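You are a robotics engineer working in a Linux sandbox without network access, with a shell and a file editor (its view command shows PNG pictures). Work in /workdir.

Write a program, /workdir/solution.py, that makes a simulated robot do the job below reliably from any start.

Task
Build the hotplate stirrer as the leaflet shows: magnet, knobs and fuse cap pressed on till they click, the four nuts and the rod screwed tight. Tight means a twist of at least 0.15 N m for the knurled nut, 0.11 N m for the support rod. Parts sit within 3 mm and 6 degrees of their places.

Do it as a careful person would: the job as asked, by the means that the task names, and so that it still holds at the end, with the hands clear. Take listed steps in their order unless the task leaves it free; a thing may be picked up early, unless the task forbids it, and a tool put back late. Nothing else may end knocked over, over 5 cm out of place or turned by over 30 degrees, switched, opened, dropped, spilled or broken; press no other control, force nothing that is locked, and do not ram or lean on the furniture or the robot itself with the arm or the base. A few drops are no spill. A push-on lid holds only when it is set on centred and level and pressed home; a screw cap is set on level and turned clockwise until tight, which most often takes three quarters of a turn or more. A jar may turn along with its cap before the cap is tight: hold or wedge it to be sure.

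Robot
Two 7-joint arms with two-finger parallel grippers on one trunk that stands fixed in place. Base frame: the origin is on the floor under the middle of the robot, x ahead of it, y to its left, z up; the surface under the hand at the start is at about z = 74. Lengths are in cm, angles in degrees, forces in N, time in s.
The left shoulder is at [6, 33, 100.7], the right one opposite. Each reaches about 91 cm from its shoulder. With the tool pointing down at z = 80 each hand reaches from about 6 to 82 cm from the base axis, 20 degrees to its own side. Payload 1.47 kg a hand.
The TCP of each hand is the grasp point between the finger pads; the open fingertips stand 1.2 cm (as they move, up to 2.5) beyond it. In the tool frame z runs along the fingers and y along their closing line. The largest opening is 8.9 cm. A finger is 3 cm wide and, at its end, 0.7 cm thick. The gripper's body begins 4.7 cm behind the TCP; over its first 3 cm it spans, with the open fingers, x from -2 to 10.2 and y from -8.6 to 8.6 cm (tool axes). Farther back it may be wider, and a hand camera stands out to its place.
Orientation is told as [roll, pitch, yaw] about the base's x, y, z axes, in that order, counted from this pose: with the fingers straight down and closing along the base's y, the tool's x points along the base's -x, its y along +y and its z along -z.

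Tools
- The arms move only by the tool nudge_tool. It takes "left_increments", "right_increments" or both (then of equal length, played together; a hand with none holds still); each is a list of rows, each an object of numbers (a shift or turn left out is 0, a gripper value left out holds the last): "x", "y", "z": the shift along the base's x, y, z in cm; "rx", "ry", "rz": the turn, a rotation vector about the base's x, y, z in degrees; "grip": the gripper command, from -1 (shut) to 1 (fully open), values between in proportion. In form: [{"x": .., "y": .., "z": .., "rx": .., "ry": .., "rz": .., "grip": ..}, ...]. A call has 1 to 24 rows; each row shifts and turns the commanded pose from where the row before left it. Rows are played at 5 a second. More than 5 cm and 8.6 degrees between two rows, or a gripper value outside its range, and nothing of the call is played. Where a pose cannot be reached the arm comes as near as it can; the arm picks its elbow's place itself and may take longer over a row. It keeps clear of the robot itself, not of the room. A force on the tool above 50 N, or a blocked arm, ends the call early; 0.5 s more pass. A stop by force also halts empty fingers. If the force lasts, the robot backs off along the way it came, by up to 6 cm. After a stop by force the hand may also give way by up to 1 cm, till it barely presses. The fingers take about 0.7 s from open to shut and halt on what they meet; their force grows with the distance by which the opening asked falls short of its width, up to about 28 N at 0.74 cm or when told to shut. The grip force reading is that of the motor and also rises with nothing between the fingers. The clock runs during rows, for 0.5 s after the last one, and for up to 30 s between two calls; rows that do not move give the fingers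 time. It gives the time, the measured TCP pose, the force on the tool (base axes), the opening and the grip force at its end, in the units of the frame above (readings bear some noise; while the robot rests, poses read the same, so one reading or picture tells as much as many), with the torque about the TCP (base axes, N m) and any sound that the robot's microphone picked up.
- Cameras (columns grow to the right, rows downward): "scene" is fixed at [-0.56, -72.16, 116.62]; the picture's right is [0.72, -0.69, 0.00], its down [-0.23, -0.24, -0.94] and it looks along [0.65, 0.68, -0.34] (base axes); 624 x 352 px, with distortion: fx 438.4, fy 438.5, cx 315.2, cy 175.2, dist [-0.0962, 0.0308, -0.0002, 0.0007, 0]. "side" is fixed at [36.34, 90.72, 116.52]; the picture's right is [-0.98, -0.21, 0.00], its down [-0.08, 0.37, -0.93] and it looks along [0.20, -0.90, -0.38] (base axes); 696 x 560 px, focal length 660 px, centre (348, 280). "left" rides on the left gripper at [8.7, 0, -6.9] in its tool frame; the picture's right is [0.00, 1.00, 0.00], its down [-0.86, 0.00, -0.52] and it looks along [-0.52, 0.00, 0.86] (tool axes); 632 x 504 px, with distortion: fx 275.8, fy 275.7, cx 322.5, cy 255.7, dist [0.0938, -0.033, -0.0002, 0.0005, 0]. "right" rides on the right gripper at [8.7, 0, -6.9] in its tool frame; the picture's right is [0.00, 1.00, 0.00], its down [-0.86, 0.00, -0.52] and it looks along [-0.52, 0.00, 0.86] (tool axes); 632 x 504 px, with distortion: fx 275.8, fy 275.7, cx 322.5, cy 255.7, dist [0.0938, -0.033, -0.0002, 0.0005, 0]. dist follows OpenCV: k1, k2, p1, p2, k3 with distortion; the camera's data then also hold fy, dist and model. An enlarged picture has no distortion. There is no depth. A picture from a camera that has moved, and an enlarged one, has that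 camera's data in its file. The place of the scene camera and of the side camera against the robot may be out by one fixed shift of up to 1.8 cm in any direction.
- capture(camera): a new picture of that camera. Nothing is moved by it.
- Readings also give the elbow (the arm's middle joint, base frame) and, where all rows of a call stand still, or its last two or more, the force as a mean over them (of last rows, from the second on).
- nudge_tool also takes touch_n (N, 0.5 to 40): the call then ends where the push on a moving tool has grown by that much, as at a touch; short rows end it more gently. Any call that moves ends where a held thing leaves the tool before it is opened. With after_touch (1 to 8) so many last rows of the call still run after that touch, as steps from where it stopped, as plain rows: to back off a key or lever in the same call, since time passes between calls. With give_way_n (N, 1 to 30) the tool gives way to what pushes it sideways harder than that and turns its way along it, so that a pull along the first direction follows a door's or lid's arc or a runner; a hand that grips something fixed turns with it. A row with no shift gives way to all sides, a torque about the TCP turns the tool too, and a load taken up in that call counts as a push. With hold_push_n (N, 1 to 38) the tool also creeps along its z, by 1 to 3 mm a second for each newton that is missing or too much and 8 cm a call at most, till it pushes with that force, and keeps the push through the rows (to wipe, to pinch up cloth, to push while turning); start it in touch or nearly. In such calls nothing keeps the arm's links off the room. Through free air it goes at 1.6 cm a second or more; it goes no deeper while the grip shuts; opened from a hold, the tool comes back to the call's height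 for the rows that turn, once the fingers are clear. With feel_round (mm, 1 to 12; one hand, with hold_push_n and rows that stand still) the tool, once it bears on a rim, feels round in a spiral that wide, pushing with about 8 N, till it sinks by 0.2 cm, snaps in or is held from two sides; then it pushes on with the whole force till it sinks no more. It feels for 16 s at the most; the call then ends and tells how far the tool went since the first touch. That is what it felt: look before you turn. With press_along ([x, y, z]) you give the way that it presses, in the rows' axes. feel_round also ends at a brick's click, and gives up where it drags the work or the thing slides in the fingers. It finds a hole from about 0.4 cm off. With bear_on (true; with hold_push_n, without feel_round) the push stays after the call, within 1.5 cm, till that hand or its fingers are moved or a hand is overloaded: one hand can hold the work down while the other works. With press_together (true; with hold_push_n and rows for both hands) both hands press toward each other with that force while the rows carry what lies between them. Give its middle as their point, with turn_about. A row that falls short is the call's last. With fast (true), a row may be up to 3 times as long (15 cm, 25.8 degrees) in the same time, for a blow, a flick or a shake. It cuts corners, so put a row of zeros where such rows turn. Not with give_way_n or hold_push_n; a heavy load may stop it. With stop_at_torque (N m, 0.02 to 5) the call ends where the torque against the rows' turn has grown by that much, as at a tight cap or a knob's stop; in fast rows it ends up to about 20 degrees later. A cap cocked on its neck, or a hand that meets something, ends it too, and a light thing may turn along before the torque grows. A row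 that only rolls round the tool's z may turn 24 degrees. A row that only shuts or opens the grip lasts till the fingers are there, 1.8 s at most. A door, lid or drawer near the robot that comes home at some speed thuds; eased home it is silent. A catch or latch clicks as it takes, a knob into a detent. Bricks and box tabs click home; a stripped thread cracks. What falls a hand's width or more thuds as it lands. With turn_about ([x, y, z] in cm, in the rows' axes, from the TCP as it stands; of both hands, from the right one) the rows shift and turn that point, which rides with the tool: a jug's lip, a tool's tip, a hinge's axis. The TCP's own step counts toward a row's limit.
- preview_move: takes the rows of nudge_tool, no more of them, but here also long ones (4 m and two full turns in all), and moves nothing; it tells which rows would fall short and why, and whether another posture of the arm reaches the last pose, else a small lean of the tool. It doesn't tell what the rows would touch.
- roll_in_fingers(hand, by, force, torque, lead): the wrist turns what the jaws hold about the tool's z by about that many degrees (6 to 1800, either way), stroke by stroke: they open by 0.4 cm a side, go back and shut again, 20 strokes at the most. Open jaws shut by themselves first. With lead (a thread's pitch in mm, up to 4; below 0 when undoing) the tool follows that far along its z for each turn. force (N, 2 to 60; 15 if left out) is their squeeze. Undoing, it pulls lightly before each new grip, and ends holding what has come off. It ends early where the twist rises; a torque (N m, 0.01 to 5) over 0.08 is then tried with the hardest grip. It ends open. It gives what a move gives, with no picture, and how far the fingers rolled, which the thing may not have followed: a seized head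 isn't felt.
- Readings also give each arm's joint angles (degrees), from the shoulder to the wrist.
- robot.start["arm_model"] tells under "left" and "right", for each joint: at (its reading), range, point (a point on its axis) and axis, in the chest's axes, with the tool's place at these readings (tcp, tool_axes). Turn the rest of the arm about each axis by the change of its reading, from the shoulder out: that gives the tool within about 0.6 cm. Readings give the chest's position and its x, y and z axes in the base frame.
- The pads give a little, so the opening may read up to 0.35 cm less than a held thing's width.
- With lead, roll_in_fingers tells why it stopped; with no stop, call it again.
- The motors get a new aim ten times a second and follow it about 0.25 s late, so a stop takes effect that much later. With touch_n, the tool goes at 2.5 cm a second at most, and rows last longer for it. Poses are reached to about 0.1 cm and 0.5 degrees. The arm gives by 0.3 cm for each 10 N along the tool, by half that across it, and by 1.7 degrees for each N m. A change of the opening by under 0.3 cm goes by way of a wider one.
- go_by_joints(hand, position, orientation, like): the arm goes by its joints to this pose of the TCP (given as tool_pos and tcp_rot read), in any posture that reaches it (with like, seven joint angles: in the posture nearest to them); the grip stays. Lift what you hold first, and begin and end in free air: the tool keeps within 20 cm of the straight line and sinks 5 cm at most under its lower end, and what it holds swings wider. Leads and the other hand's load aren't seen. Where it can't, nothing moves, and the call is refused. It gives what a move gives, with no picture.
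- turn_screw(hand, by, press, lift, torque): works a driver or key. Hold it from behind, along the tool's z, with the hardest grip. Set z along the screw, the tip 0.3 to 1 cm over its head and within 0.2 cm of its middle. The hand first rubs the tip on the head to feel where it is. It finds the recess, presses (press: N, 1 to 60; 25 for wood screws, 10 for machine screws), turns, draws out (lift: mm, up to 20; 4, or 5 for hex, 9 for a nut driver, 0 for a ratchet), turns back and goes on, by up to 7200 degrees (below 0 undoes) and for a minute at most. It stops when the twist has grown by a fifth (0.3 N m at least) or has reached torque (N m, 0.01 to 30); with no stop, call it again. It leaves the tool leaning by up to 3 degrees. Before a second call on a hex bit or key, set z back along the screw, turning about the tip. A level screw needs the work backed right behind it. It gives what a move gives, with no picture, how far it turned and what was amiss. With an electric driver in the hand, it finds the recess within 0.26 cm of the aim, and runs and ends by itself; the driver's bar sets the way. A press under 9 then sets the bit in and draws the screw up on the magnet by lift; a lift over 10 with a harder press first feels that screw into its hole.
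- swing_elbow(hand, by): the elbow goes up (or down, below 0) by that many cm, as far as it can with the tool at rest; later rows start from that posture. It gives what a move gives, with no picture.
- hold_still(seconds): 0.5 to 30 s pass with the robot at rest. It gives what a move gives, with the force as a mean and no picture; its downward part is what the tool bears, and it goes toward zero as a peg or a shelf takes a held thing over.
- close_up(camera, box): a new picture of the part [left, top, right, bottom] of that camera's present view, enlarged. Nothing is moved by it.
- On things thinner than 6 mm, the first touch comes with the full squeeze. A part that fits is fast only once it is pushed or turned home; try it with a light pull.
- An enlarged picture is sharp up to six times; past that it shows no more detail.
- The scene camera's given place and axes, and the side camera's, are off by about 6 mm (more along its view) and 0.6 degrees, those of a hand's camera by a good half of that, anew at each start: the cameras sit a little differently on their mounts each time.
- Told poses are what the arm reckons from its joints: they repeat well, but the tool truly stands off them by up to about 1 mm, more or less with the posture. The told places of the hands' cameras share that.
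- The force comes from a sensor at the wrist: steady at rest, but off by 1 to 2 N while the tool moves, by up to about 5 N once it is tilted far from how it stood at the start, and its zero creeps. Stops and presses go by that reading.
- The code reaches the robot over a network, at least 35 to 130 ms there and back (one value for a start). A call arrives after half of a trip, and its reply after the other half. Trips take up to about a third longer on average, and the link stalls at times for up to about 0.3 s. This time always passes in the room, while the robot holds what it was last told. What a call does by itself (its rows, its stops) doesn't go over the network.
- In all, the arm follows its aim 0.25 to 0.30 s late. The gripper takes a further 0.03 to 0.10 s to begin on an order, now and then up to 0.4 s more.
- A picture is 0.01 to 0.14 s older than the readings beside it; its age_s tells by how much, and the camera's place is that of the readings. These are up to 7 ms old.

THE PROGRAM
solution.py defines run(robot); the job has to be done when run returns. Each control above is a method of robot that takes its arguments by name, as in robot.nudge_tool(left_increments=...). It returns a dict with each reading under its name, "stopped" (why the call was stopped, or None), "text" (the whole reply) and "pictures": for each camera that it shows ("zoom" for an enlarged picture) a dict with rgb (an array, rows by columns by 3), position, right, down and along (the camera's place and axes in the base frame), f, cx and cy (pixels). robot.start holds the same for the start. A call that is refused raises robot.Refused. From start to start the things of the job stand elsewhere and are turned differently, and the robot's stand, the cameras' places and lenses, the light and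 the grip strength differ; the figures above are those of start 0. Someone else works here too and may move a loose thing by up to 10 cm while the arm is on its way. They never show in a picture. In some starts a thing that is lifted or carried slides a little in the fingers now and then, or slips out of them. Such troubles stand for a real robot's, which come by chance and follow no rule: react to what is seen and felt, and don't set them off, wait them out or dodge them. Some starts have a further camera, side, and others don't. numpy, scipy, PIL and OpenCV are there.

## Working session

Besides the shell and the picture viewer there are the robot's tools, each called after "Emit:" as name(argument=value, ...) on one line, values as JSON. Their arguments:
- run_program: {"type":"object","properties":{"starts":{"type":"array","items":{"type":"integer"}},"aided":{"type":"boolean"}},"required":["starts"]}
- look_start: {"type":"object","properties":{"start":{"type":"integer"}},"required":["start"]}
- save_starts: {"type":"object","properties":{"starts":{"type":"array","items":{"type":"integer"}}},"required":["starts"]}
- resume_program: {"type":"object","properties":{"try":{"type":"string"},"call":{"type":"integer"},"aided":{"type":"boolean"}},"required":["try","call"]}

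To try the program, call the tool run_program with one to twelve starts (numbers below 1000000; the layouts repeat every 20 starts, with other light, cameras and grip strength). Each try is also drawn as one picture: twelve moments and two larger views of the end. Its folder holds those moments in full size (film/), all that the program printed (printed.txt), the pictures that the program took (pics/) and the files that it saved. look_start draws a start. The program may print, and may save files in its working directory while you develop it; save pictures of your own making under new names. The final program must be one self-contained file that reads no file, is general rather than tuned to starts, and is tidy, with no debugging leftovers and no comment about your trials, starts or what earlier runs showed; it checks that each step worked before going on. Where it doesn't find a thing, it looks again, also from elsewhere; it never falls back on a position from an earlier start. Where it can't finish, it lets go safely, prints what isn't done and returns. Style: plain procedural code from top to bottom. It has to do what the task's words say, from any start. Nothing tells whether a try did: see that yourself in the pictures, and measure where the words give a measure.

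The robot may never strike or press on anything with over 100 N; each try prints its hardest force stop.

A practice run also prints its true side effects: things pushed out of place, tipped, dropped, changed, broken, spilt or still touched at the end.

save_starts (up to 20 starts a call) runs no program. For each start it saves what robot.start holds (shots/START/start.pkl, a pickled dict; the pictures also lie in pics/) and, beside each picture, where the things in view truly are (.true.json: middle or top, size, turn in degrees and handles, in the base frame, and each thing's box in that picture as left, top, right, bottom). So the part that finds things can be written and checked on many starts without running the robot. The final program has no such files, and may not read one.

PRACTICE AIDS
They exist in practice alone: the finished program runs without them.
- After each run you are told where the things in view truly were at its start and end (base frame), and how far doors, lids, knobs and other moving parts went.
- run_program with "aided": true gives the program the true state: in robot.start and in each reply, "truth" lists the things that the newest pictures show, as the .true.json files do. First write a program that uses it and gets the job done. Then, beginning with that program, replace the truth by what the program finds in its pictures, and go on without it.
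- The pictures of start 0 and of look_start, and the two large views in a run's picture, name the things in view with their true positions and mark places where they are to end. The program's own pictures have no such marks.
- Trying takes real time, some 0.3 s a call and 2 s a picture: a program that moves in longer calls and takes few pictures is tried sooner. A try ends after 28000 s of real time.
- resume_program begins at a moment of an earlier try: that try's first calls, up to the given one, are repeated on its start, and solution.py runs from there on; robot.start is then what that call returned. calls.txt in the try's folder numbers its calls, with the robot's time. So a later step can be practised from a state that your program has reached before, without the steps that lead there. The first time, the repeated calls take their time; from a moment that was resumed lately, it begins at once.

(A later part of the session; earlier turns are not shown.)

```bash
cd /workdir; cat src/70_handle* src/80_top*
```

```text
# ---------------------------------------------------------------- surveying

# How many there are of each kind, in the order in which they are told apart best.
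COUNTS = {'housing': 1, 'top': 1, 'shield': 1, 'heater': 1, 'rod': 1, 'fuse': 1, 'board': 1, 'panel': 1, 'magnet': 1,
          'motor': 1, 'red knob': 1, 'blue knob': 1, 'nut': 4, 'cap': 1, 'spacer': 4}

# Two rounds of lookouts for the left hand, mirrored for the right: x, y, z, lean and winding.
LOOKOUTS = [[(38, 23, 104, 0, 15), (60, 23, 104, 0, 15), (60, 23, 104, 25, 15)],
            [(48, 44, 102, 0, 15), (76, 33, 101, 35, 15), (44, 6, 102, 0, 40), (68, 12, 104, 25, 170)]]


def calibrate(job, hand):
    """Finds how a hand's camera sits on its mount, from the open fingers in its picture."""
    view = make_view(job['robot'].close_up(camera=hand, box=[130, 270, 510, 504])['pictures']['zoom'])
    error, support = camera_error(dict(view, camera=job['camera'][hand]), width_of(job, hand))
    if support > job['calibrated'][hand]:
        job['camera_error'][hand], job['calibrated'][hand] = error, support


def survey(job):
    """Looks over the table with both hands, from new places each time, and lists the things that are not known yet."""
    rounds = job['surveys']
    job['surveys'] += 1
    views = []
    for hand in SIDE:
        take_turn(job, hand)
        own = []
        for x, y, z, lean, wound in LOOKOUTS[rounds % 2]:
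            aside = 5 * direction(100 * rounds) * (rounds > 1)
            travel(job, hand, within_reach(job, hand, pointing_down(job, hand, [x, y * SIDE[hand], z] + aside, wound, lean)), 8.88)
            if job['calibrated'][hand] < 0.6:
                calibrate(job, hand)
            own.append(look(job, hand))
        tint = job['tint'].setdefault(hand, table_tint(own))
        for view in own:
            sort_colours(view, tint)
            view['hidden_by'] = view['hidden_by'][:1]
        views += own
    if not things_of(job, 'plates mat') or not things_of(job, 'parts mat'):
        job['chart'] = chart_of(views)
        job['things'] += [thing for thing in find_furniture(views, job['chart']) if not things_of(job, thing['kind'])]
    for kind, count in COUNTS.items():
        missing = count - len(things_of(job, kind))
        if missing > 0:
            found = [(merit - 0.4 * sum(gap(pose[:3, 3], place) < 2 for place in job['mistaken']), pose)
                     for merit, pose in sightings(views, kind, job['things'])]
            job['things'] += [dict(kind=kind, pose=pose) for pose in best_of(found, missing)]


def set_pose(job, thing, pose):
    """Notes where a thing is. What is built into the housing moves with it."""
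    thing['pose'] = pose
    for other in job['things']:
        if thing['kind'] == 'housing' and 'seat' in other:
            other['pose'] = pose @ other['seat']


def plain_face(view, pose):
    """Whether the middle of the top plate's face is evenly light in a view, as it is if the plate is really there."""
    pixels = project(view, carry(pose, [[x, y, BOUNDS['top'][5]] for x in range(-4, 5) for y in range(-4, 5)]))[0]
    dark, light = np.percentile(sample(view['lab'], pixels[None])[0, :, 0], [20, 80])
    return dark > max(40, 0.8 * light)


def inspect(job, thing):
    """Measures a thing from near by, from two sides. Forgets it, and tells so, if it is not there."""
    kind = thing['kind']
    middle, radius = middle_of(kind, thing['pose']), np.linalg.norm(BOUNDS[kind][1::2] * [1, 1, 0.5])
    distance = float(np.clip(9 + radius, 11, 18))
    hands = sorted(SIDE, key=lambda hand: max(60, gap(middle, job['shoulder'][hand])) + 3 * (hand != job['hand']))
    hand, tools = next(((hand, tools) for hand in hands if len(tools := viewpoints(job, hand, thing, distance)) == 2), (None, ()))
    views = []
    for tool in tools:
        take_turn(job, hand)
        travel(job, hand, tool)
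        views.append(look(job, hand, middle, radius + 2.5, thing))
    pose, support = measure(views, kind, middle, 2.0) if views else (None, 0)
    if support > 0.5 and pose[2, 3] > TABLE - 1 and (kind != 'top' or plain_face(views[0], pose)):
        for level, near in [(TABLE + MAT, 1.3)] if kind == 'rod' else [(TABLE, 0.29), (TABLE + MAT, 0.29)]:
            if tilt_of(pose) < 0.5 and abs(pose[2, 3] - level) < near:
                pose = fit(views, SHAPES[kind], shifted(pose, [0, 0, level - pose[2, 3]]), [0.3, 0.3, 0.001, 0.01, 0.01, 2], 0.2)[0]
        set_pose(job, thing, right_way_round(views, kind, pose) if kind in HOLLOW else pose)
        return True
    job['things'] = all_but(job, thing)
    job['mistaken'].append(middle)
    return False


def fetch(job, kind):
    """A loose thing of a kind, freshly measured; the one last handled comes first."""
    for searches in range(5):
        if searches:
            survey(job)
        loose = [thing for thing in things_of(job, kind) if 'seat' not in thing]
        for thing in sorted(loose, key=lambda thing: (not thing.get('handled'), thing['pose'][0, 3])):
            if inspect(job, thing):
                return thing
    raise LookupError(f'no {kind} was found')


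def track_housing(job, hand):
    """Measures the housing anew from where the hand is."""
    housing = things_of(job, 'housing')[0]
    view = look(job, hand, subject=housing)
    pose, support = fit([view], SHAPES['housing'], housing['pose'], [0.3, 0.3, 0.03, 0.05, 0.05, 1.5], 0.3)
    if support < 0.4:
        job['housing_astray'] = True
        raise RuntimeError('the housing is not where it was')
    set_pose(job, housing, pose)


# ---------------------------------------------------------------- handling

def pick(job, thing, move):
    """Shuts the fingers on a thing, as a planned move says."""
    hand, take, grasp = move['hand'], move['take'], move['grasp']
    take_turn(job, hand)
    job['trying'] = (hand, take)
    travel(job, hand, take @ pose_of([0, 0, -3.5]), grasp['opening'])
    settle(job, hand, take @ pose_of([0, 0, -3.5]))
    thing['handled'] = True
    touched = move_to(job, hand, take, 0.35, touch_n=4)
    if touched and off_by(tool_of(job, hand), take) < 1.0:
        play(job, hand, [grip_row(grasp['width'] + 0.3)])
        touched = move_to(job, hand, take, 0.2, touch_n=4)
    if touched:
        raise RuntimeError(f"the fingers met something at the {thing['kind']}")
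    settle(job, hand, take)
    play(job, hand, [grip_row(0)])
    if not -0.45 < width_of(job, hand) - grasp['width'] < 0.25 or width_of(job, hand) < 0.02:
        raise RuntimeError(f"the fingers missed the {thing['kind']}")
    job['held'] = dict(hand=hand, thing=thing, pose=np.linalg.inv(grasp['pose']), width=width_of(job, hand))
    job['held']['origin'] = take @ job['held']['pose']
    job['trying'] = (hand, move['put'])


def lift(job):
    held = job['held']
    if shift_by(job, held['hand'], [0, 0, 2.0], 0.4, touch_n=9):
        let_go(job)
        raise RuntimeError(f"the {held['thing']['kind']} is caught")


def let_go(job):
    """Opens the fingers a little and draws them back."""
    hand = job['hand']
    kind = job['held']['thing']['kind'] if job['held'] else None
    job['held'] = None
    play(job, hand, [grip_row(width_of(job, hand) + (1.5 if kind in ('shield', 'housing') else LOOSE))])
    move_to(job, hand, within_reach(job, hand, tool_of(job, hand) @ pose_of([0, 0, -6.5 if kind == 'rod' else -4])), 1.0)


def set_down(job, put):
    """Lowers the held thing till the tool is at a pose, or till it touches, and lets go."""
    hand = job['hand']
    travel(job, hand, shifted(put, [0, 0, 2.0]))
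    settle(job, hand, shifted(put, [0, 0, 2.0]))
    shift_by(job, hand, [0, 0, -2.05], 0.15, touch_n=3)
    if job['held']['thing']['kind'] in ('rod', 'fuse') and tool_of(job, hand)[2, 3] > put[2, 3] + 0.4:
        play(job, hand, [{}] * 5, hold_push_n=4, press_along=[0, 0, -1], feel_round=3)
    let_go(job)


def set_aside(job, thing, hands, shunned=()):
    """Stands a thing upright on a free place, where one of the hands can take it from above."""
    kind, places = thing['kind'], free_places(job, thing, hands, list(shunned))
    if tilt_of(thing['pose']) > 130:
        # What stands on its head gets only as far as its side in one go.
        thing['pose'] = end_for_end(kind, thing['pose'])
        places = [(cost, centred(kind, carry(pose, [0, 0, BOUNDS[kind][1]]), pose[:3, :3] @ turn([0, 90, 0]))) for cost, pose in places]
    move = plan(job, thing, places, 55, True)
    if move is None:
        raise RuntimeError(f'the {kind} cannot be taken where it is')
    pick(job, thing, move)
    lift(job)
    set_down(job, move['put'])
    thing['set_aside'] = True


def check_hold(job):
    """Measures how the held thing sits in the fingers."""
    held = job['held']
    kind, tool = held['thing']['kind'], tool_of(job, held['hand'])
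    shape, guess = SHAPES[kind], tool @ held['pose']
    view = look(job, held['hand'], middle_of(kind, guess), np.linalg.norm(BOUNDS[kind][1::2] * [1, 1, 0.5]) + 1.5, held['thing'])
    swivel = 3.0 if kind in SYMMETRY else 1.0 if kind == 'rod' else 0.2
    pose, support = fit([view], shape, guess, [0.15, 0.05, 0.04, swivel, swivel, swivel], 0.7 if kind == 'shield' else 0.2, tool[:3, :3])
    slid = [(tool @ pose_of([x, 0, z + 2], turn([0, swing, 0])) @ pose_of([0, 0, -2]) @ held['pose'])
            for x, z, swing in product((-0.3, 0, 0.3), (0, 0.3, 0.6, 1.0), (-14, -7, 0, 7, 14))]
    for guess in best_of(scan(view, shape, slid, 0.1, 0.1), 3) if support < 0.65 else ():
        other, other_support = fit([view], shape, guess, [0.3, 0.05, 0.3, swivel, 6, swivel], 0.2, tool[:3, :3])
        if other_support > support + 0.12:
            pose, support = other, other_support
    if support < 0.35:
        raise RuntimeError(f'the {kind} is not seen in the fingers')
    held['thing']['pose'], held['pose'] = pose, np.linalg.inv(tool) @ pose


def recover(job):
    """After a setback: puts back what is held, or else draws the hand back."""
    job['setbacks'] += 1
    if job['trying']:
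        job['failed'].append(job['trying'])
    job['trying'] = None
    if job['held']:
        set_down(job, job['held']['origin'] @ np.linalg.inv(job['held']['pose']))
    else:
        let_go(job)


# ---------------------------------------------------------------- the top plate, which is carried between both hands

SQUEEZE = 14


def side_hold(job, hand, stations, things):
    """The cost and the tool's pose, in the plate's frame, of the best way for the shut fingers to bear on their side."""
    side, tip, points = SIDE[hand], tip_reach(0), hand_points(0)
    corners = np.array([[x, y, tip] for x in (-1.5, 1.5) for y in (-0.7, 0.7)])
    away = heading(-local(stations[0], job['shoulder'][hand]))
    options = []
    for lean, outward, yaw in product((0, 10, 20, 30, 40), (0, 10), range(0, 360, 15)):
        axes = turn([-side * outward, 0, 0]) @ turn(-lean * direction(away + 90)) @ turn([0, 0, yaw]) @ DOWN
        tips = corners @ axes.T
        touching = tips[side * tips[:, 1] < (side * tips[:, 1]).min() + 0.05]
        hold = pose_of([0, side * 6.8, 1.5] - touching.mean(0), axes)
        inner = carry(hold, points[:, :3])
        if distance_to(SHAPES['top'], inner).min() > -0.1 and (side * inner[:, 1] - points[:, 3]).min() > 0.5:
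            cost = lean / 25 + 0.2 * (outward == 0) - 0.5 * np.ptp(touching[:, 0]) * (np.ptp(touching[:, 2]) < 0.1)
            options.append((cost + max(strain(job, hand, station @ hold, 175) for station in stations[1::2]), hold))
    for cost, hold in sorted(options, key=first):
        ends = [stations[0] @ shifted(hold, [0, side * 0.7, 0]), stations[-1] @ shifted(hold, [0, side * 0.3, 0])]
        tools = ends + [station @ hold for station in stations]
        if cost < 9 and all(spare_reach(job, hand, tool) > 1.5 and arm_room(job, hand, tool, points, things).min() > 0.25 for tool in tools):
            return cost, hold
    return np.inf, None


def plate_way(job, start, seat, things):
    """The stations on the plate's way past the rod to above its seat, and the hands' holds, that suit the arms best."""
    hover = shifted(seat, [0, 0, 3.0])
    raised = flat_pose(start[0, 3], start[1, 3], hover[2, 3] + 0.5, heading(start[:3, 0]))
    ways = []
    for share, aside in product((1.0, 0.7), (0.0, -2.0, -4.0)):
        corners = [start, raised, shifted(hover, [share * (start[0, 3] - seat[0, 3]), aside, 0.5]), shifted(hover, [0, aside, 0.5]), hover]
        stations = [start] + [pose for a, b in zip(corners, corners[1:]) for pose in between(a, b, 1.5)]
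        costs, holds = zip(*[side_hold(job, hand, stations + [seat], things) for hand in SIDE])
        ways.append((sum(costs) + 0.1 * abs(aside + 2), stations, dict(zip(SIDE, holds))))
    cost, stations, holds = min(ways, key=first)
    if np.isinf(cost):
        raise RuntimeError('the hands have no room at the top plate')
    return stations, holds


def play_both(job, rows, **options):
    """Plays up to 24 rows for each hand together. Tells whether they were stopped."""
    return bool(note(job, job['robot'].nudge_tool(**{hand + '_increments': rows[hand] for hand in SIDE}, **options))['stopped'])


def shift_both(job, plate, outward, up, count, **options):
    """Moves both hands apart, across the plate, and up."""
    steps = {hand: (side * outward * plate[:3, 1] + [0, 0, up]) / count for hand, side in SIDE.items()}
    return play_both(job, {hand: [dict(zip('xyz', map(float, steps[hand])))] * count for hand in SIDE}, **options)


def fingertips(job):
    return [carry(tool_of(job, hand), [0, 0, tip_reach(0)]) for hand in SIDE]


def between_hands(job):
    """A frame that goes with both hands: midway between them, with its y toward the left one."""
    left, right = fingertips(job)
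    return flat_pose(*(left + right) / 2, heading(left - right) - 90)


def carry_between(job, plate, hold, poses, **options):
    """Moves the plate through some poses while the hands press on it. Tells whether it got to the last one."""
    for done in range(0, len(poses), 14):
        start, part = between_hands(job) @ hold, poses[done:done + 14]
        rows = rows_along([pose @ pose_of([0, 0, 1.5]) for pose in [start] + part])
        middle = carry(start, [0, 0, 1.5]) - tool_of(job, 'right')[:3, 3]
        stopped = play_both(job, dict(left=rows, right=rows), hold_push_n=SQUEEZE, press_together=True, turn_about=middle.tolist(), **options)
        plate['pose'] = between_hands(job) @ hold
        if gap(*fingertips(job)) < job['span'] - 1.2:
            raise RuntimeError('the top plate has left the hands')
        if stopped or np.linalg.norm(plate['pose'][:3, 3] - part[-1][:3, 3]) > 1.3:
            return False
    return True


def lower_plate(job, plate, seat):
    """Measures the held plate and the housing under it, and lowers the plate till it is down over the heater."""
    housing = things_of(job, 'housing')[0]
    views = [look(job, hand, subject=plate) for hand in SIDE]
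    pose, support = fit(views, SHAPES['top'], plate['pose'], [0.5, 0.3, 0.3, 2, 4, 2], 0.5)
    if support > 0.5:
        plate['pose'] = pose
    hold = np.linalg.inv(between_hands(job)) @ plate['pose']
    for view in views:
        view['hidden_by'] = [(SHAPES['top'], pose)] + [solid for solid in view['hidden_by'] if solid[0] is not SHAPES['housing']]
    seen = fit(views, SHAPES['housing'], housing['pose'], [0.2, 0.2, 0.03, 0.05, 0.05, 1], 0.25)[0]
    seat = seen @ np.linalg.inv(housing['pose']) @ seat
    set_pose(job, housing, seen)
    for shift in [np.zeros(3)] + [0.3 * direction(way) for way in (0, 180, 90, 270, 45, 225, 135, 315)]:
        above = shifted(seat, shift + [0, 0, 1.4])
        level = shifted(above, [0, 0, max(0, plate['pose'][2, 3] - above[2, 3])])
        carry_between(job, plate, hold, between(plate['pose'], level, 0.4) + between(level, above, 0.6))
        carry_between(job, plate, hold, between(above, shifted(above, [0, 0, -1.6]), 0.12), touch_n=4)
        if plate['pose'][2, 3] < seat[2, 3] + 0.35:
            return


def carry_top(job, plate, seat):
    """Takes the top plate between the shut fingers of both hands, and sets it over the heater."""
    start = min(like_poses('top', plate['pose']), key=lambda pose: abs(heading(pose[:3, 0])))
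    seat = squared_up('top', start, seat)
    stations, holds = plate_way(job, start, seat, all_but(job, plate))
    take_turn(job, 'left')
    for hand, side in SIDE.items():
        job['hand'], ready = hand, start @ shifted(holds[hand], [0, side * 0.7, 3.0])
        travel(job, hand, ready, 0)
        settle(job, hand, ready)
    try:
        if shift_both(job, start, 0, -3.0, 10, touch_n=4):
            raise RuntimeError('the fingers met something at the top plate')
        shift_both(job, start, -0.65, 0, 4)
        job['span'] = gap(*fingertips(job))
        carry_between(job, plate, np.linalg.inv(between_hands(job)) @ start, [start] * 4)
        hold = np.linalg.inv(between_hands(job)) @ start
        if carry_between(job, plate, hold, between(start, stations[1], 0.3) + stations[2:]):
            lower_plate(job, plate, seat)
        else:
            passed = np.argmin([off_by(plate['pose'], station) for station in stations])
            carry_between(job, plate, hold, stations[passed:0:-1] + between(stations[1], start, 0.2))
    finally:
        shift_both(job, between_hands(job), 0.6, 0, 3)
        shift_both(job, start, 0, 6, 4)
        park(job, 'right')
        job['hand'] = 'left'
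```

```bash
cd /workdir; cat src/85_screw* src/90_job* dev_shim.py
```

```text
# ---------------------------------------------------------------- screwing

# For what is screwed: the z in the housing at which its thread begins, the pitch, and the twist that counts as tight.
THREADS = {'nut': (8.95, 0.1, 0.15), 'rod': (6.6, 0.125, 0.11)}
LAST_TURN = 30


def free_windings(job, hand, point, width, things):
    """The two ends of the widest sweep that a hand pointing down at a point has room for, in clockwise order."""
    runs, points = [[]], hand_points(width)
    for wound in range(15, 340, 9):
        if arm_room(job, hand, pointing_down(job, hand, point, wound), points, things).min() > 0:
            runs[-1].append(wound)
        else:
            runs.append([])
    sweep = max(runs, key=len)
    if len(sweep) < 7:
        raise RuntimeError('there is no room to turn the hand')
    return (sweep[-1], sweep[0])[::SIDE[hand]]


def roll_by(job, hand, angle, sink=0.0, **options):
    """Turns a hand that points down clockwise by an angle, while it sinks. Tells whether it was stopped."""
    count = max(1, int(np.ceil(abs(angle) / 24)))
    return play(job, hand, [dict(rz=-angle / count, z=-sink / count)] * count, **options)


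def shut_on(job, hand, kind):
    play(job, hand, [grip_row(0)])
    if abs(width_of(job, hand) - GRIPS[kind][0][4]) > 0.3:
        raise RuntimeError(f'the fingers missed the {kind}')


def loosen(job, hand, kind):
    play(job, hand, [grip_row(GRIPS[kind][0][4] + LOOSE)])


def screw_down(job, seat):
    """Turns the held thing down its thread, stroke by stroke, till it is stiff. The fingers end loose round it."""
    hand, held = job['hand'], job['held']
    kind, foot, tool = held['thing']['kind'], held['thing']['pose'][:3, 3], tool_of(job, hand)
    pitch, depth, top = THREADS[kind][1], max(0, foot[2] - seat[2, 3]), np.r_[foot[:2], tool[2, 3]]
    start, end = free_windings(job, hand, top - [0, 0, depth - 0.1], held['width'] + LOOSE, all_but(job, held['thing']))
    if kind == 'rod':
        # The rod must not be let go before its thread has caught.
        angles = np.arange(0, max(9, SIDE[hand] * (wound_now(job, hand) - end)), 8)
        stroke = [pose_of(foot, turn([0, 0, -angle])) @ shifted(tool, -foot - [0, 0, pitch * angle / 360]) for angle in angles]
        play(job, hand, rows_along(stroke), stop_at_torque=0.06)
    job['held'], turned, stiff = None, 0, 0
    while True:
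        loosen(job, hand, kind)
        if SIDE[hand] * (wound_now(job, hand) - end) < LAST_TURN + 20:
            roll_by(job, hand, SIDE[hand] * (wound_now(job, hand) - start))
        wound = wound_now(job, hand)
        goal = pointing_down(job, hand, top - [0, 0, min(depth, pitch * turned / 360)], wound)
        if off_by(tool_of(job, hand), goal) > 0.25:
            move_to(job, hand, goal)
        if stiff == 2 or turned > 3200:
            return
        shut_on(job, hand, kind)
        sweep = SIDE[hand] * (wound - end)
        stiff = stiff + 1 if roll_by(job, hand, sweep, pitch * sweep / 360, stop_at_torque=0.06) else 0
        turned += max(20, SIDE[hand] * (wound - wound_now(job, hand)))


def tighten_nut(job):
    """Twists the nut with the hardest grip till the wrist feels more than the twist that counts as tight."""
    hand = job['hand']
    tool = tool_of(job, hand)
    for beyond in (0.055, 0.04, 0.025, 0.015):
        shut_on(job, hand, 'nut')
        if play(job, hand, [dict(rz=-2.0)] * 24, stop_at_torque=THREADS['nut'][2] + beyond):
            return
        loosen(job, hand, 'nut')
        move_to(job, hand, tool)
    raise RuntimeError('the nut does not get tight')


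def helping_pose(job, hand, rod):
    """The pose with which a hand best leans in to take the rod by its middle."""
    points, best = hand_points(3.0), (np.inf, None)
    things = all_but(job, rod) + [dict(kind='hand', pose=tool_of(job, OTHER[hand]))]
    for way, lean, height in product(range(0, 360, 10), (50, 60, 70), (8.5, 10, 11.5)):
        place = carry(rod['pose'], [0, 0, height])
        tools = [pose_of(place, turn([0, 0, way - angle]) @ turn([0, -lean, 0]) @ DOWN) for angle in (0, LAST_TURN)]
        tools += [tools[0] @ pose_of([0, 0, -back]) for back in (5, 12)]
        spare, wound = np.array([(spare_reach(job, hand, tool), winding(job, hand, tool)) for tool in tools]).T
        aside = abs(wrapped(way - LAST_TURN / 2 + 30 * SIDE[hand] - heading(place - job['shoulder'][hand])))
        failures = sum(other == hand and off_by(tools[0], pose) < 5 for other, pose in job['failed'])
        cost = aside / 30 + abs(lean - 60) / 40 + 0.3 * max(0, 6 - spare.min()) + 2 * failures
        if cost < best[0] and spare.min() > 1.5 and np.abs(wound - 180).max() < 160 and np.ptp(wound) < 90:
            room = min(arm_room(job, hand, tool, points, things).min() for tool in tools)
            best = min(best, (cost + 2 * (2 - room) if room > 0.3 else np.inf, tools[0]), key=first)
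    if best[1] is None:
        raise RuntimeError('there is no room for a second hand at the rod')
    return best[1]


def twist_felt(job):
    """The twist about the vertical that both wrists feel together."""
    return sum(job['read'][hand + '_torque'][2] for hand in SIDE)


def tighten_rod(job, rod):
    """One hand slips on the smooth rod before it is tight, so the other takes it lower down and both twist it."""
    upper, lower = job['hand'], OTHER[job['hand']]
    roll_by(job, upper, SIDE[upper] * (wound_now(job, upper) - 180) - LAST_TURN / 2)
    move_to(job, upper, pointing_down(job, upper, carry(rod['pose'], [0, 0, 20.6]), wound_now(job, upper)))
    tool = helping_pose(job, lower, rod)
    job['trying'] = (lower, tool)
    try:
        travel(job, lower, tool @ pose_of([0, 0, -12]), 3.0)
        move_to(job, lower, tool @ pose_of([0, 0, -5]))
        if move_to(job, lower, tool, 0.5, touch_n=5) or off_by(tool_of(job, lower), tool) > 1:
            raise RuntimeError('the second hand did not get to the rod')
        twists = []
        while len(twists) < 6:
            for hand in SIDE:
                shut_on(job, hand, 'rod')
            play_both(job, {hand: [dict(rz=-LAST_TURN / 20)] * 20 for hand in SIDE})
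            loaded = twist_felt(job)
            play_both(job, {hand: [grip_row(2.5)] for hand in SIDE})
            twists.append(loaded - twist_felt(job))
            play_both(job, {hand: [dict(rz=LAST_TURN / 4)] * 4 for hand in SIDE})
            if len(twists) > 1 and max(twists) > THREADS['rod'][2] + 0.015:
                return
        raise RuntimeError('the rod does not get tight')
    finally:
        loosen(job, lower, 'rod')
        move_to(job, lower, within_reach(job, lower, tool_of(job, lower) @ pose_of([0, 0, -12])))
        park(job, lower)


# ---------------------------------------------------------------- the job

# The steps in the leaflet's order. Each has a kind, the x, y and z of its foot in the housing once it is home,
# the z at which it first meets its seat, and the force with which it is pushed there.
STEPS = [('fuse', 11.31, -5, 5.8, 8.0, 4), ('board', -9.0, 0, 3.6, 4.5, 6), ('motor', 2.11, 0, 1.4, 2.3, 8),
         ('cap', 11.31, -5, 7.5, 9.0, 16), ('panel', -8.9, 0, 5.8, 7.4, 5), ('magnet', 2.11, 0, 4.6, 5.55, 12),
         ('red knob', -9.6, 4.62, 6.2, 7.4, 16), ('blue knob', -9.6, -4.62, 6.2, 7.4, 16),
         ('shield', 2.11, 0, 5.8, 9.33, 4), *[('spacer', x, y, 5.95, 9.33, 4) for x, y in STUDS],
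         ('heater', 2.11, 0, 7.95, 9.33, 6), *[('nut', x, y, 8.3, 9.33, 4) for x, y in STUDS],
         ('top', 2.11, 0, 7.45, 9.33, 4), ('rod', 11.31, 5, 5.8, 7.1, 4)]
CLICKING = ('cap', 'magnet', 'red knob', 'blue knob')


def new_job(robot):
    start = robot.start
    job = dict(robot=robot, read={}, things=[], hand='left', held=None, trying=None, clicked=False, housing_astray=True,
               setbacks=0, surveys=0, drags=0, failed=[], mistaken=[], tint={})
    note(job, start)
    job['shoulder'] = {hand: np.array(start['chest position']) + [6, 33 * side, 0] for hand, side in SIDE.items()}
    job['lens'] = {hand: start['pictures'][hand] for hand in SIDE}
    job['camera'] = {hand: np.linalg.inv(tool_of(job, hand)) @ make_view(job['lens'][hand])['camera'] for hand in SIDE}
    job['camera_error'] = {hand: np.eye(4) for hand in SIDE}
    job['calibrated'] = {hand: 0.0 for hand in SIDE}
    return job


def seat_of(job, step, z=None):
    return things_of(job, 'housing')[0]['pose'] @ pose_of([step[1], step[2], step[3] if z is None else z])


def squared_up(kind, pose, seat):
    """A seat's pose, turned as nearly like a thing's pose as the thing's symmetry allows."""
    own = heading(pose[:3, 0] + np.cross(pose[:3, 1], [0, 0, 1]))
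    return flat_pose(*seat[:3, 3], own + (wrapped(heading(seat[:3, 0]) - own, SYMMETRY[kind]) if kind in SYMMETRY else 0))


def is_at(kind, pose, seat, above=0.25):
    """Whether a thing stands square on a seat, or at most some way above it."""
    turned = np.linalg.norm(turn_vector(squared_up(kind, pose, seat)[:3, :3] @ pose[:3, :3].T))
    return gap(pose[:3, 3], seat[:3, 3]) < 0.5 and -0.4 < pose[2, 3] - seat[2, 3] < above and turned < 5


def set_housing(job):
    """Drags the housing by its divider to where the arms reach all its seats. Tells whether it stands there."""
    housing = fetch(job, 'housing')
    job['housing_astray'] = False
    place = housing_place(job)
    if gap(place[:3, 3], housing['pose'][:3, 3]) < 0.9 + 0.5 * job['drags']:
        return True
    for thing in in_the_way(job, place):
        if inspect(job, thing):
            set_aside(job, thing, ['right'], [dict(housing, pose=place)])
    move = plan(job, housing, [(0, place)], 35, False)
    if move is None:
        raise RuntimeError('the housing cannot be taken')
    pick(job, housing, move)
    shift = place[:3, 3] - housing['pose'][:3, 3]
    shift_by(job, move['hand'], shift * (1 + 0.6 / np.linalg.norm(shift)), 0.6, touch_n=30)
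    let_go(job)
    job['drags'] += 1
    return False


def put_in(job, step, put):
    """Brings the held thing over its seat, lowers it and pushes it as deep as it goes without turning."""
    kind, _, _, foot, rim, push = step
    held, hand = job['held'], job['hand']
    foot = THREADS[kind][0] if kind in THREADS else foot
    rise = max(rim, 5.0) + 1.2 - foot
    travel(job, hand, shifted(put, [0, 0, rise]))
    for _ in range(3):
        check_hold(job)
        track_housing(job, hand)
        seat = squared_up(kind, held['thing']['pose'], seat_of(job, step, foot))
        put = seat @ np.linalg.inv(held['pose'])
        settle(job, hand, shifted(put, [0, 0, rise]), held['pose'][:3, 3])
        if not move_to(job, hand, shifted(put, [0, 0, rim - foot + 0.5]), 0.4, touch_n=4):
            settle(job, hand, shifted(put, [0, 0, rim - foot + 0.5]), held['pose'][:3, 3])
            shift_by(job, hand, [0, 0, foot - rim - 0.75], 0.12, touch_n=2.5)
        margin = min(0.3, 0.6 * (rim - foot))
        feel = dict(feel_round=3) if held['thing']['pose'][2, 3] > seat[2, 3] + margin else {}
        play(job, hand, [{}] * 5, hold_push_n=push, press_along=[0, 0, -1], **feel)
        if held['thing']['pose'][2, 3] < seat[2, 3] + margin or (kind in CLICKING and job['clicked']):
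            return
        shift_by(job, hand, [0, 0, seat[2, 3] + rise - held['thing']['pose'][2, 3]], 0.5, touch_n=9)
    raise RuntimeError(f'the {kind} does not go into its seat')


def press_home(job, step):
    """Presses on a thing with shut fingers till it clicks."""
    kind = step[0]
    top = seat_of(job, step, step[3] + BOUNDS[kind][5] + tip_reach(0))
    options = [(0, pose @ pose_of([0, 0, 0], DOWN)) for pose in like_poses('cap', top)]
    for hand in sorted(SIDE, key=lambda hand: hand != job['hand']):
        tool = best_tool(job, hand, options, 100, hand_points(0), [thing for thing in job['things'] if thing['kind'] != kind], 9)[1]
        if tool is not None:
            take_turn(job, hand)
            travel(job, hand, shifted(tool, [0, 0, 2]), 0)
            shift_by(job, hand, [0, 0, -2.3], 0.12, touch_n=3)
            for force in (15, 28):
                if not job['clicked']:
                    play(job, hand, [{}] * 6, hold_push_n=force)
            shift_by(job, hand, [0, 0, 4], 1.0)
            return
    raise RuntimeError(f'no hand reaches the {kind}')


def seen_home(job, thing, step):
    """Whether a thing sits in its seat, as seen from where the hand is or else from two sides."""
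    kind = thing['kind']
    seat = squared_up(kind, thing['pose'], seat_of(job, step))
    thing['pose'] = seat
    view = look(job, job['hand'], middle_of(kind, seat), np.linalg.norm(BOUNDS[kind][1::2] * [1, 1, 0.5]) + 1.5, thing)
    pose, support = fit([view], SHAPES[kind], seat, [0.05, 0.05, 0.4, 1, 1, 1], 0.25)
    if support > 0.5 and is_at(kind, pose, seat) and (kind != 'top' or plain_face(view, pose)):
        return True
    return inspect(job, thing) and is_at(kind, thing['pose'], seat)


def build_in(job, step):
    """One go at a step. Tells whether the step is done."""
    kind = step[0]
    thing = fetch(job, kind)
    home, seat = seat_of(job, step), seat_of(job, step, THREADS[kind][0] if kind in THREADS else None)
    started = is_at(kind, thing['pose'], home, seat[2, 3] - home[2, 3] + 0.25)
    job['clicked'] = job['clicked'] and started
    if kind == 'top':
        carry_top(job, thing, seat)
    elif kind in THREADS or not started:
        upright = kind in (*CLICKING, *THREADS, 'shield', 'heater')
        move = plan(job, thing, [(0, pose) for pose in like_poses(kind, seat) if pose[2, 2] > 0], 0 if upright else 35, False)
        if move is None and kind in ON_MAT:
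            raise RuntimeError(f'no hand can bring the {kind} to its seat')
        if move is None or (move['cost'] > 6 and not thing.get('set_aside') and kind not in ON_MAT):
            set_aside(job, thing, [hand for hand in SIDE if reach_over(job, hand, seat[:3, 3] + [0, 0, 5]) > 1.5] or SIDE)
            return False
        pick(job, thing, move)
        if not started:
            lift(job)
            put_in(job, step, move['put'])
        if kind in THREADS:
            screw_down(job, seat_of(job, step))
            thing['pose'][2, 3] = home[2, 3]
            tighten_nut(job) if kind == 'nut' else tighten_rod(job, thing)
        let_go(job)
    job['trying'] = None
    if not seen_home(job, thing, step):
        raise RuntimeError(f'the {kind} is not in its seat')
    if kind in CLICKING and not job['clicked']:
        press_home(job, step)
    thing['seat'] = np.linalg.inv(things_of(job, 'housing')[0]['pose']) @ squared_up(kind, thing['pose'], seat_of(job, step))
    job['clicked'] = False
    return True


def persevere(job, step):
    """Goes at a step, with the housing in place, till it is done or has failed too often."""
    failures = (RuntimeError, job['robot'].Refused)
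    troubled = False
    for _ in range(12):
        try:
            if troubled:
                recover(job)
            troubled = False
            if job['housing_astray']:
                job['housing_astray'] = not set_housing(job)
            elif build_in(job, step):
                return
        except failures as trouble:
            print('setback:', trouble)
            troubled = True
    raise LookupError(f'the {step[0]} could not be built in')


def run(robot):
    job = new_job(robot)
    for done, step in enumerate(STEPS):
        try:
            persevere(job, step)
        except LookupError as trouble:
            print(f'Stopped: {trouble}. Not done:', ', '.join(step[0] for step in STEPS[done:]))
            break
    for hand in SIDE:
        try:
            if held_by(job, hand):
                recover(job)
            park(job, hand)
        except (RuntimeError, robot.Refused) as trouble:
            print(f'The {hand} hand is not clear:', trouble)


# ======== development shim (not part of the final program)
import time as _time, pickle as _pickle, os as _os, sys as _sys
np.set_printoptions(precision=2, suppress=True, linewidth=220)
_T0 = _time.time(); _D = dict(calls=0, t=0.0, n=0, log=open('trace.txt', 'w'), truth={})
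_NAME = {'housing':'hotplate housing','top':'white top plate','board':'circuit board','panel':'control panel','motor':'stirrer motor','magnet':'ring magnet','red knob':'red knob','blue knob':'blue knob','cap':'fuse cap','spacer':'ceramic spacer','shield':'heat shield','heater':'heater plate','fuse':'fuse'}
def _log(*a):
    print('[%d %.0f %.0f]' % (_D['calls'], _D['t'], _time.time() - _T0), *a, file=_D['log'], flush=True)
class _Robot:
    def __init__(self, robot): self.r = robot; self.start = robot.start; self.Refused = robot.Refused
    def __getattr__(self, name):
        def call(**kw):
            try: reply = getattr(self.r, name)(**kw)
            except self.r.Refused as e:
                _log('REFUSED', name, e); raise
            if reply.get('time_s', 0) > CAP: raise KeyError('robot time cap')
            _D['calls'] += 1; _D['t'] = reply.get('time_s', _D['t'])
            if 'truth' in reply: _D['truth'] = reply['truth']
            extra = [l[:170] for l in reply['text'].split('\n') if not l.startswith(('left', 'right', 'time', 'chest', 'stopped', 'stops so'))]
            if name != 'close_up':
                hs = [h for h in ('left', 'right') if h + '_increments' in kw or kw.get('hand') == h]
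                n = len(kw.get(hs[0] + '_increments', [])) if hs else 0
                opts = {k: (np.round(v, 1).tolist() if isinstance(v, list) else v) for k, v in kw.items() if not k.endswith('increments') and k not in ('press_along', 'like')}
                _log('   .', name[:5], n, opts or '', *['%s %s %s F%s T%s w%.2f/%.0f q%s' % (h[0], reply[h + '_tool_pos'], reply[h + '_tcp_rot'], reply.get(h + '_mean force', reply[h + '_ft_force']), reply[h + '_torque'], reply[h + '_width'], reply[h + '_finger_force'], [round(q) for q in reply[h + '_joint angles']]) for h in hs], (reply['stopped'] or '')[:90], extra or '')
            return reply
        return call
def _pp(kind, pose):
    return '%s yaw %.1f tilt %.1f' % (middle_of(kind, pose), heading(pose[:3, 0]), tilt_of(pose))
def _kind(shape): return next((k for k, s in SHAPES.items() if s is shape), None)
def _draw(view, shape, pose):
    im = (255 * (view['rgb'] / 255.) ** .7).astype(np.uint8)
    P, N, _ = visible_edges(view, shape, pose)
    if len(P) >= 3:
        off, cl = nearest_edges(view, P, N, shape['rough']); px, sc = project(view, P)
        for p, o, c, s in zip(px, off, cl, sc):
            cv2.circle(im, tuple(int(v) for v in np.round(p * 8)), 11, (0, 255, 0) if c > .5 and abs(o) < 1.3 * max(shape['rough'], .8 / s) else (255, 0, 255), -1, cv2.LINE_AA, 3)
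    return cv2.resize(im, (474, 378), interpolation=cv2.INTER_AREA)
def _report(tag, views, kind, guess, pose, support, extra=None):
    _D['n'] += 1
    tr = [t for t in _D['truth'] if t['name'] == _NAME.get(kind)]
    tr = min(tr, key=lambda t: gap(t['centre'], middle_of(kind, pose))) if tr else None
    _log(tag, '#%d' % _D['n'], kind, _pp(kind, pose), 'support %.2f' % support, 'moved', middle_of(kind, pose) - guess, ('TRUE %s %.0f T%.0f' % (tr['centre'], wrapped(tr['yaw'] + 90), tr['tilt'])) if tr else '')
    _os.makedirs('fits', exist_ok=True)
    cv2.imwrite('fits/%03d_%s_%s.jpg' % (_D['n'], tag, kind.replace(' ', '')), np.hstack([_draw(v, SHAPES[kind], pose) for v in views])[..., ::-1])
    slim = [dict({k: v[k] for k in ('camera', 'f', 'centre', 'hidden_by', 'tool')}, png=cv2.imencode('.jpg', v['rgb'], [cv2.IMWRITE_JPEG_QUALITY, 96])[1]) for v in views]
    _pickle.dump(dict(tag=tag, kind=kind, views=slim, guess=guess, pose=pose, support=support, truth=tr, extra=extra), open('fits/%03d.pkl' % _D['n'], 'wb'))
_fit, _measure = fit, measure
def fit(views, shape, guess, slack, reach=0.3, axes=np.eye(3)):
    pose, support = _fit(views, shape, guess, slack, reach, axes); who = _sys._getframe(1).f_code.co_name
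    if who in ('check_hold', 'track_housing', 'seen_home', 'lower_plate'):
        _report(who, views, _kind(shape), middle_of(_kind(shape), guess), pose, support, (guess, slack, reach, axes))
    return pose, support
def measure(views, kind, middle, span):
    pose, support = _measure(views, kind, middle, span)
    if _sys._getframe(1).f_code.co_name == 'inspect': _report('inspect', views, kind, middle, pose, support)
    return pose, support
def _wrap(name, after=None):
    inner = globals()[name]
    def outer(job, *a, **k):
        t0 = _time.process_time()
        if not after: _log(name, *[x['kind'] if isinstance(x, dict) and 'kind' in x else x for x in a if isinstance(x, (str, tuple)) or (isinstance(x, dict) and 'kind' in x)])
        try: out = inner(job, *a, **k)
        except Exception as e:
            if name in ('build_in', 'set_housing', 'recover'): _log('TROUBLE in', name, repr(e))
            raise
        if after: _log(name, after(job, out, *a), 'cpu %.1f' % (_time.process_time() - t0))
        return out
    globals()[name] = outer
for _n in ('pick', 'lift', 'put_in', 'set_down', 'let_go', 'screw_down', 'press_home', 'recover', 'build_in', 'set_housing', 'carry_top', 'ease', 'set_aside', 'tighten_nut', 'tighten_rod'): _wrap(_n)
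_wrap('plan', lambda job, m, *a: m and '%s cost %.1f lean %.0f drop %.2f take %s w%.0f put %s w%.0f' % (m['hand'], m['cost'], 180 - tilt_of(m['grasp']['pose']), m['grasp']['drop'], m['take'][:3, 3], winding(job, m['hand'], m['take']), m['put'][:3, 3], winding(job, m['hand'], m['put'])))
_wrap('survey', lambda job, out: ' '.join('%s(%.0f,%.0f)' % (t['kind'], *t['pose'][:2, 3]) for t in job['things'] if 'seat' not in t) + ' calibrated %s' % job['calibrated'])
_wrap('housing_place', lambda job, out: out[:2, 3] - things_of(job, 'housing')[0]['pose'][:2, 3])
_wrap('helping_pose', lambda job, out, *a: '%s z%s x%s' % (out[:3, 3], out[:3, 2], out[:3, 0]))
_wrap('free_windings', lambda job, out, *a: out)
_wrap('plate_way', lambda job, out, *a: ' '.join('%s %s z%s x%s' % (h, o[:3, 3], o[:3, 2], o[:3, 0]) for h, o in out[1].items()))
_persevere, _new_job, _run = persevere, new_job, run
def persevere(job, step):
    _pickle.dump({k: v for k, v in job.items() if k != 'robot'}, open('job_%03d_%s.pkl' % (_D['calls'], step[0].replace(' ', '')), 'wb'))
    _persevere(job, step)
    _log('DONE', step[0])
def new_job(robot):
    if not RESUME: return _new_job(robot)
    job = _pickle.load(open(RESUME, 'rb')); job['robot'] = robot; note(job, robot.start); return job
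def run(robot):
    global STEPS
    STEPS = pick_steps(robot, STEPS)
    try: _run(_Robot(robot))
    finally: print('robot time %.0f, real %.0f, cpu %.0f, calls %d, MB %d' % (_D['t'], _time.time() - _T0, _time.process_time(), _D['calls'], __import__('resource').getrusage(0).ru_maxrss / 1024))
```

```bash
cd /workdir; cat tr.sh sec.sh; grep -v '   \. ' runs/024_start121/trace.txt | cut -c1-420 | tail -32; cat runs/024_start121/printed.txt
```

```text
#!/bin/bash
# summary of a run's traces: tr.sh 017
for d in /workdir/runs/$1_start*; do echo "== $(basename $d): $(grep -c DONE $d/trace.txt) done; $(tail -1 $d/printed.txt)"; grep -h "TROUBLE\|REFUSED" $d/trace.txt | cut -c1-${2:-170}; grep -A6 Traceback $d/printed.txt | tail -3; done
#!/bin/bash
# sec.sh run_start from_call to_call [width]
awk -v a=$2 -v b=$3 '{n=substr($1,2)+0; if (n>=a && n<=b) print}' /workdir/runs/$1/trace.txt | sed -E 's/ q\[[^]]*\]//g; s/ T\[[^]]*\]//g; s/   \. nudge//; s/^\[([0-9]+) ([0-9]+) [0-9]+\]/\1/; s/\x27//g; s/, /,/g; s/hold_push_n/HP/; s/press_together: True/PT/; s/turn_about/ta/; s/stopped in row/STOP/' | cut -c1-${4:-230}
[66 136 297] set_housing
[70 140 308] inspect #4 housing [51.13  6.86 78.71] yaw -2.8 tilt 0.0 support 0.80 moved [ 0.01  0.07 -0.14] TRUE [51.0, 6.9, 78.7] -3 T0
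[70 140 308] housing_place [0. 0.] cpu 0.1
[70 140 308] build_in ('fuse', 11.31, -5, 5.8, 8.0, 4)
[76 154 327] inspect #5 fuse [56.31 30.96 75.79] yaw 0.0 tilt 0.0 support 0.51 moved [-0.16  0.03 -0.39] TRUE [56.4, 31.0, 76.2] 1 T0
[76 154 327] plan left cost 0.0 lean 0 drop 0.00 take [56.43 30.99 78.86] w140 put [62.18  1.33 84.66] w135 cpu 0.1
[76 154 327] pick fuse
[85 165 343] lift
[86 167 348] put_in ('fuse', 11.31, -5, 5.8, 8.0, 4)
[89 173 363] check_hold #6 fuse [62.15  1.37 84.72] yaw 105.8 tilt 0.2 support 0.71 moved [-0.01 -0.01 -0.  ] TRUE [62.2, 1.4, 85.4] -31 T0
[90 173 365] track_housing #7 housing [51.03  6.95 78.62] yaw -2.9 tilt 0.0 support 0.86 moved [-0.1   0.07 -0.03] TRUE [51.0, 6.9, 78.7] -3 T0
[96 184 388] let_go
[99 186 395] seen_home #8 fuse [62.06  1.38 81.43] yaw 105.8 tilt 0.2 support 0.95 moved [-0.02 -0.01  0.08] TRUE [62.1, 1.3, 81.4] -18 T0
[99 186 395] DONE fuse
[99 186 395] build_in ('board', -9.0, 0, 3.6, 4.5, 6)
[103 192 407] inspect #9 board [ 44.83 -13.52  76.68] yaw 88.5 tilt 0.0 support 0.66 moved [-0.06  0.04  0.18] TRUE [44.8, -13.5, 76.5] 89 T0
[103 192 408] plan left cost 0.8 lean 0 drop 0.00 take [ 44.84 -13.52  77.84] w229 put [42.04  7.4  80.81] w123 cpu 0.7
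[103 192 408] pick board
[110 206 430] lift
[111 208 433] put_in ('board', -9.0, 0, 3.6, 4.5, 6)
[114 213 445] check_hold #10 board [42.16  7.57 82.06] yaw -2.8 tilt 0.8 support 0.78 moved [0.04 0.13 0.  ] TRUE [42.1, 7.5, 82.0] -3 T0
[115 213 447] track_housing #11 housing [51.09  6.96 78.69] yaw -2.8 tilt 0.0 support 0.81 moved [0.06 0.01 0.07] TRUE [51.0, 6.9, 78.7] -3 T0
[122 235 500] let_go
[125 238 507] seen_home #12 board [41.94  7.41 79.55] yaw -2.9 tilt 0.1 support 0.82 moved [-0.16  0.02  0.03] TRUE [41.9, 7.3, 79.5] -3 T0
[125 238 507] DONE board
[125 238 507] build_in ('motor', 2.11, 0, 1.4, 2.3, 8)
[126 241 511] ease left
[147 281 593] survey plates mat(60,35) parts mat(59,-22) tray(88,62) tray(88,-48) leaflet(63,-18) housing(51,7) top(69,27) shield(52,44) heater(69,44) rod(55,23) red knob(46,-22) blue knob(42,19) nut(60,-18) nut(49,-8) nut(54,-38) cap(42,31) spacer(56,-10) spacer(54,-30) spacer(88,24) spacer(83,20) calibrated {'left': np.float32(0.9594558), 'right': np.float32(1.0)} cpu 14.3
[163 325 672] survey plates mat(60,35) parts mat(59,-22) tray(88,62) tray(88,-48) leaflet(63,-18) housing(51,7) top(69,27) shield(52,44) heater(69,44) rod(55,23) red knob(46,-22) blue knob(42,19) nut(60,-18) nut(49,-8) nut(54,-38) cap(42,31) spacer(56,-10) spacer(54,-30) spacer(88,24) spacer(83,20) calibrated {'left': np.float32(0.9594558), 'right': np.float32(1.0)} cpu 9.3
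[183 373 772] survey plates mat(60,35) parts mat(59,-22) tray(88,62) tray(88,-48) leaflet(63,-18) housing(51,7) top(69,27) shield(52,44) heater(69,44) rod(55,23) red knob(46,-22) blue knob(42,19) nut(60,-18) nut(49,-8) nut(54,-38) cap(42,31) spacer(56,-10) spacer(54,-30) spacer(88,24) spacer(83,20) calibrated {'left': np.float32(0.9594558), 'right': np.float32(1.0)} cpu 13.0
[199 415 857] survey plates mat(60,35) parts mat(59,-22) tray(88,62) tray(88,-48) leaflet(63,-18) housing(51,7) top(69,27) shield(52,44) heater(69,44) rod(55,23) red knob(46,-22) blue knob(42,19) nut(60,-18) nut(49,-8) nut(54,-38) cap(42,31) spacer(56,-10) spacer(54,-30) spacer(88,24) spacer(83,20) calibrated {'left': np.float32(0.9594558), 'right': np.float32(1.0)} cpu 10.5
[199 415 857] TROUBLE in build_in LookupError('no motor was found')
Stopped: no motor was found. Not done: motor, cap, panel, magnet, red knob, blue knob, shield, spacer, spacer, spacer, spacer, heater, nut, nut, nut, nut, top, rod
robot time 428, real 878, cpu 88, calls 200, MB 238
```

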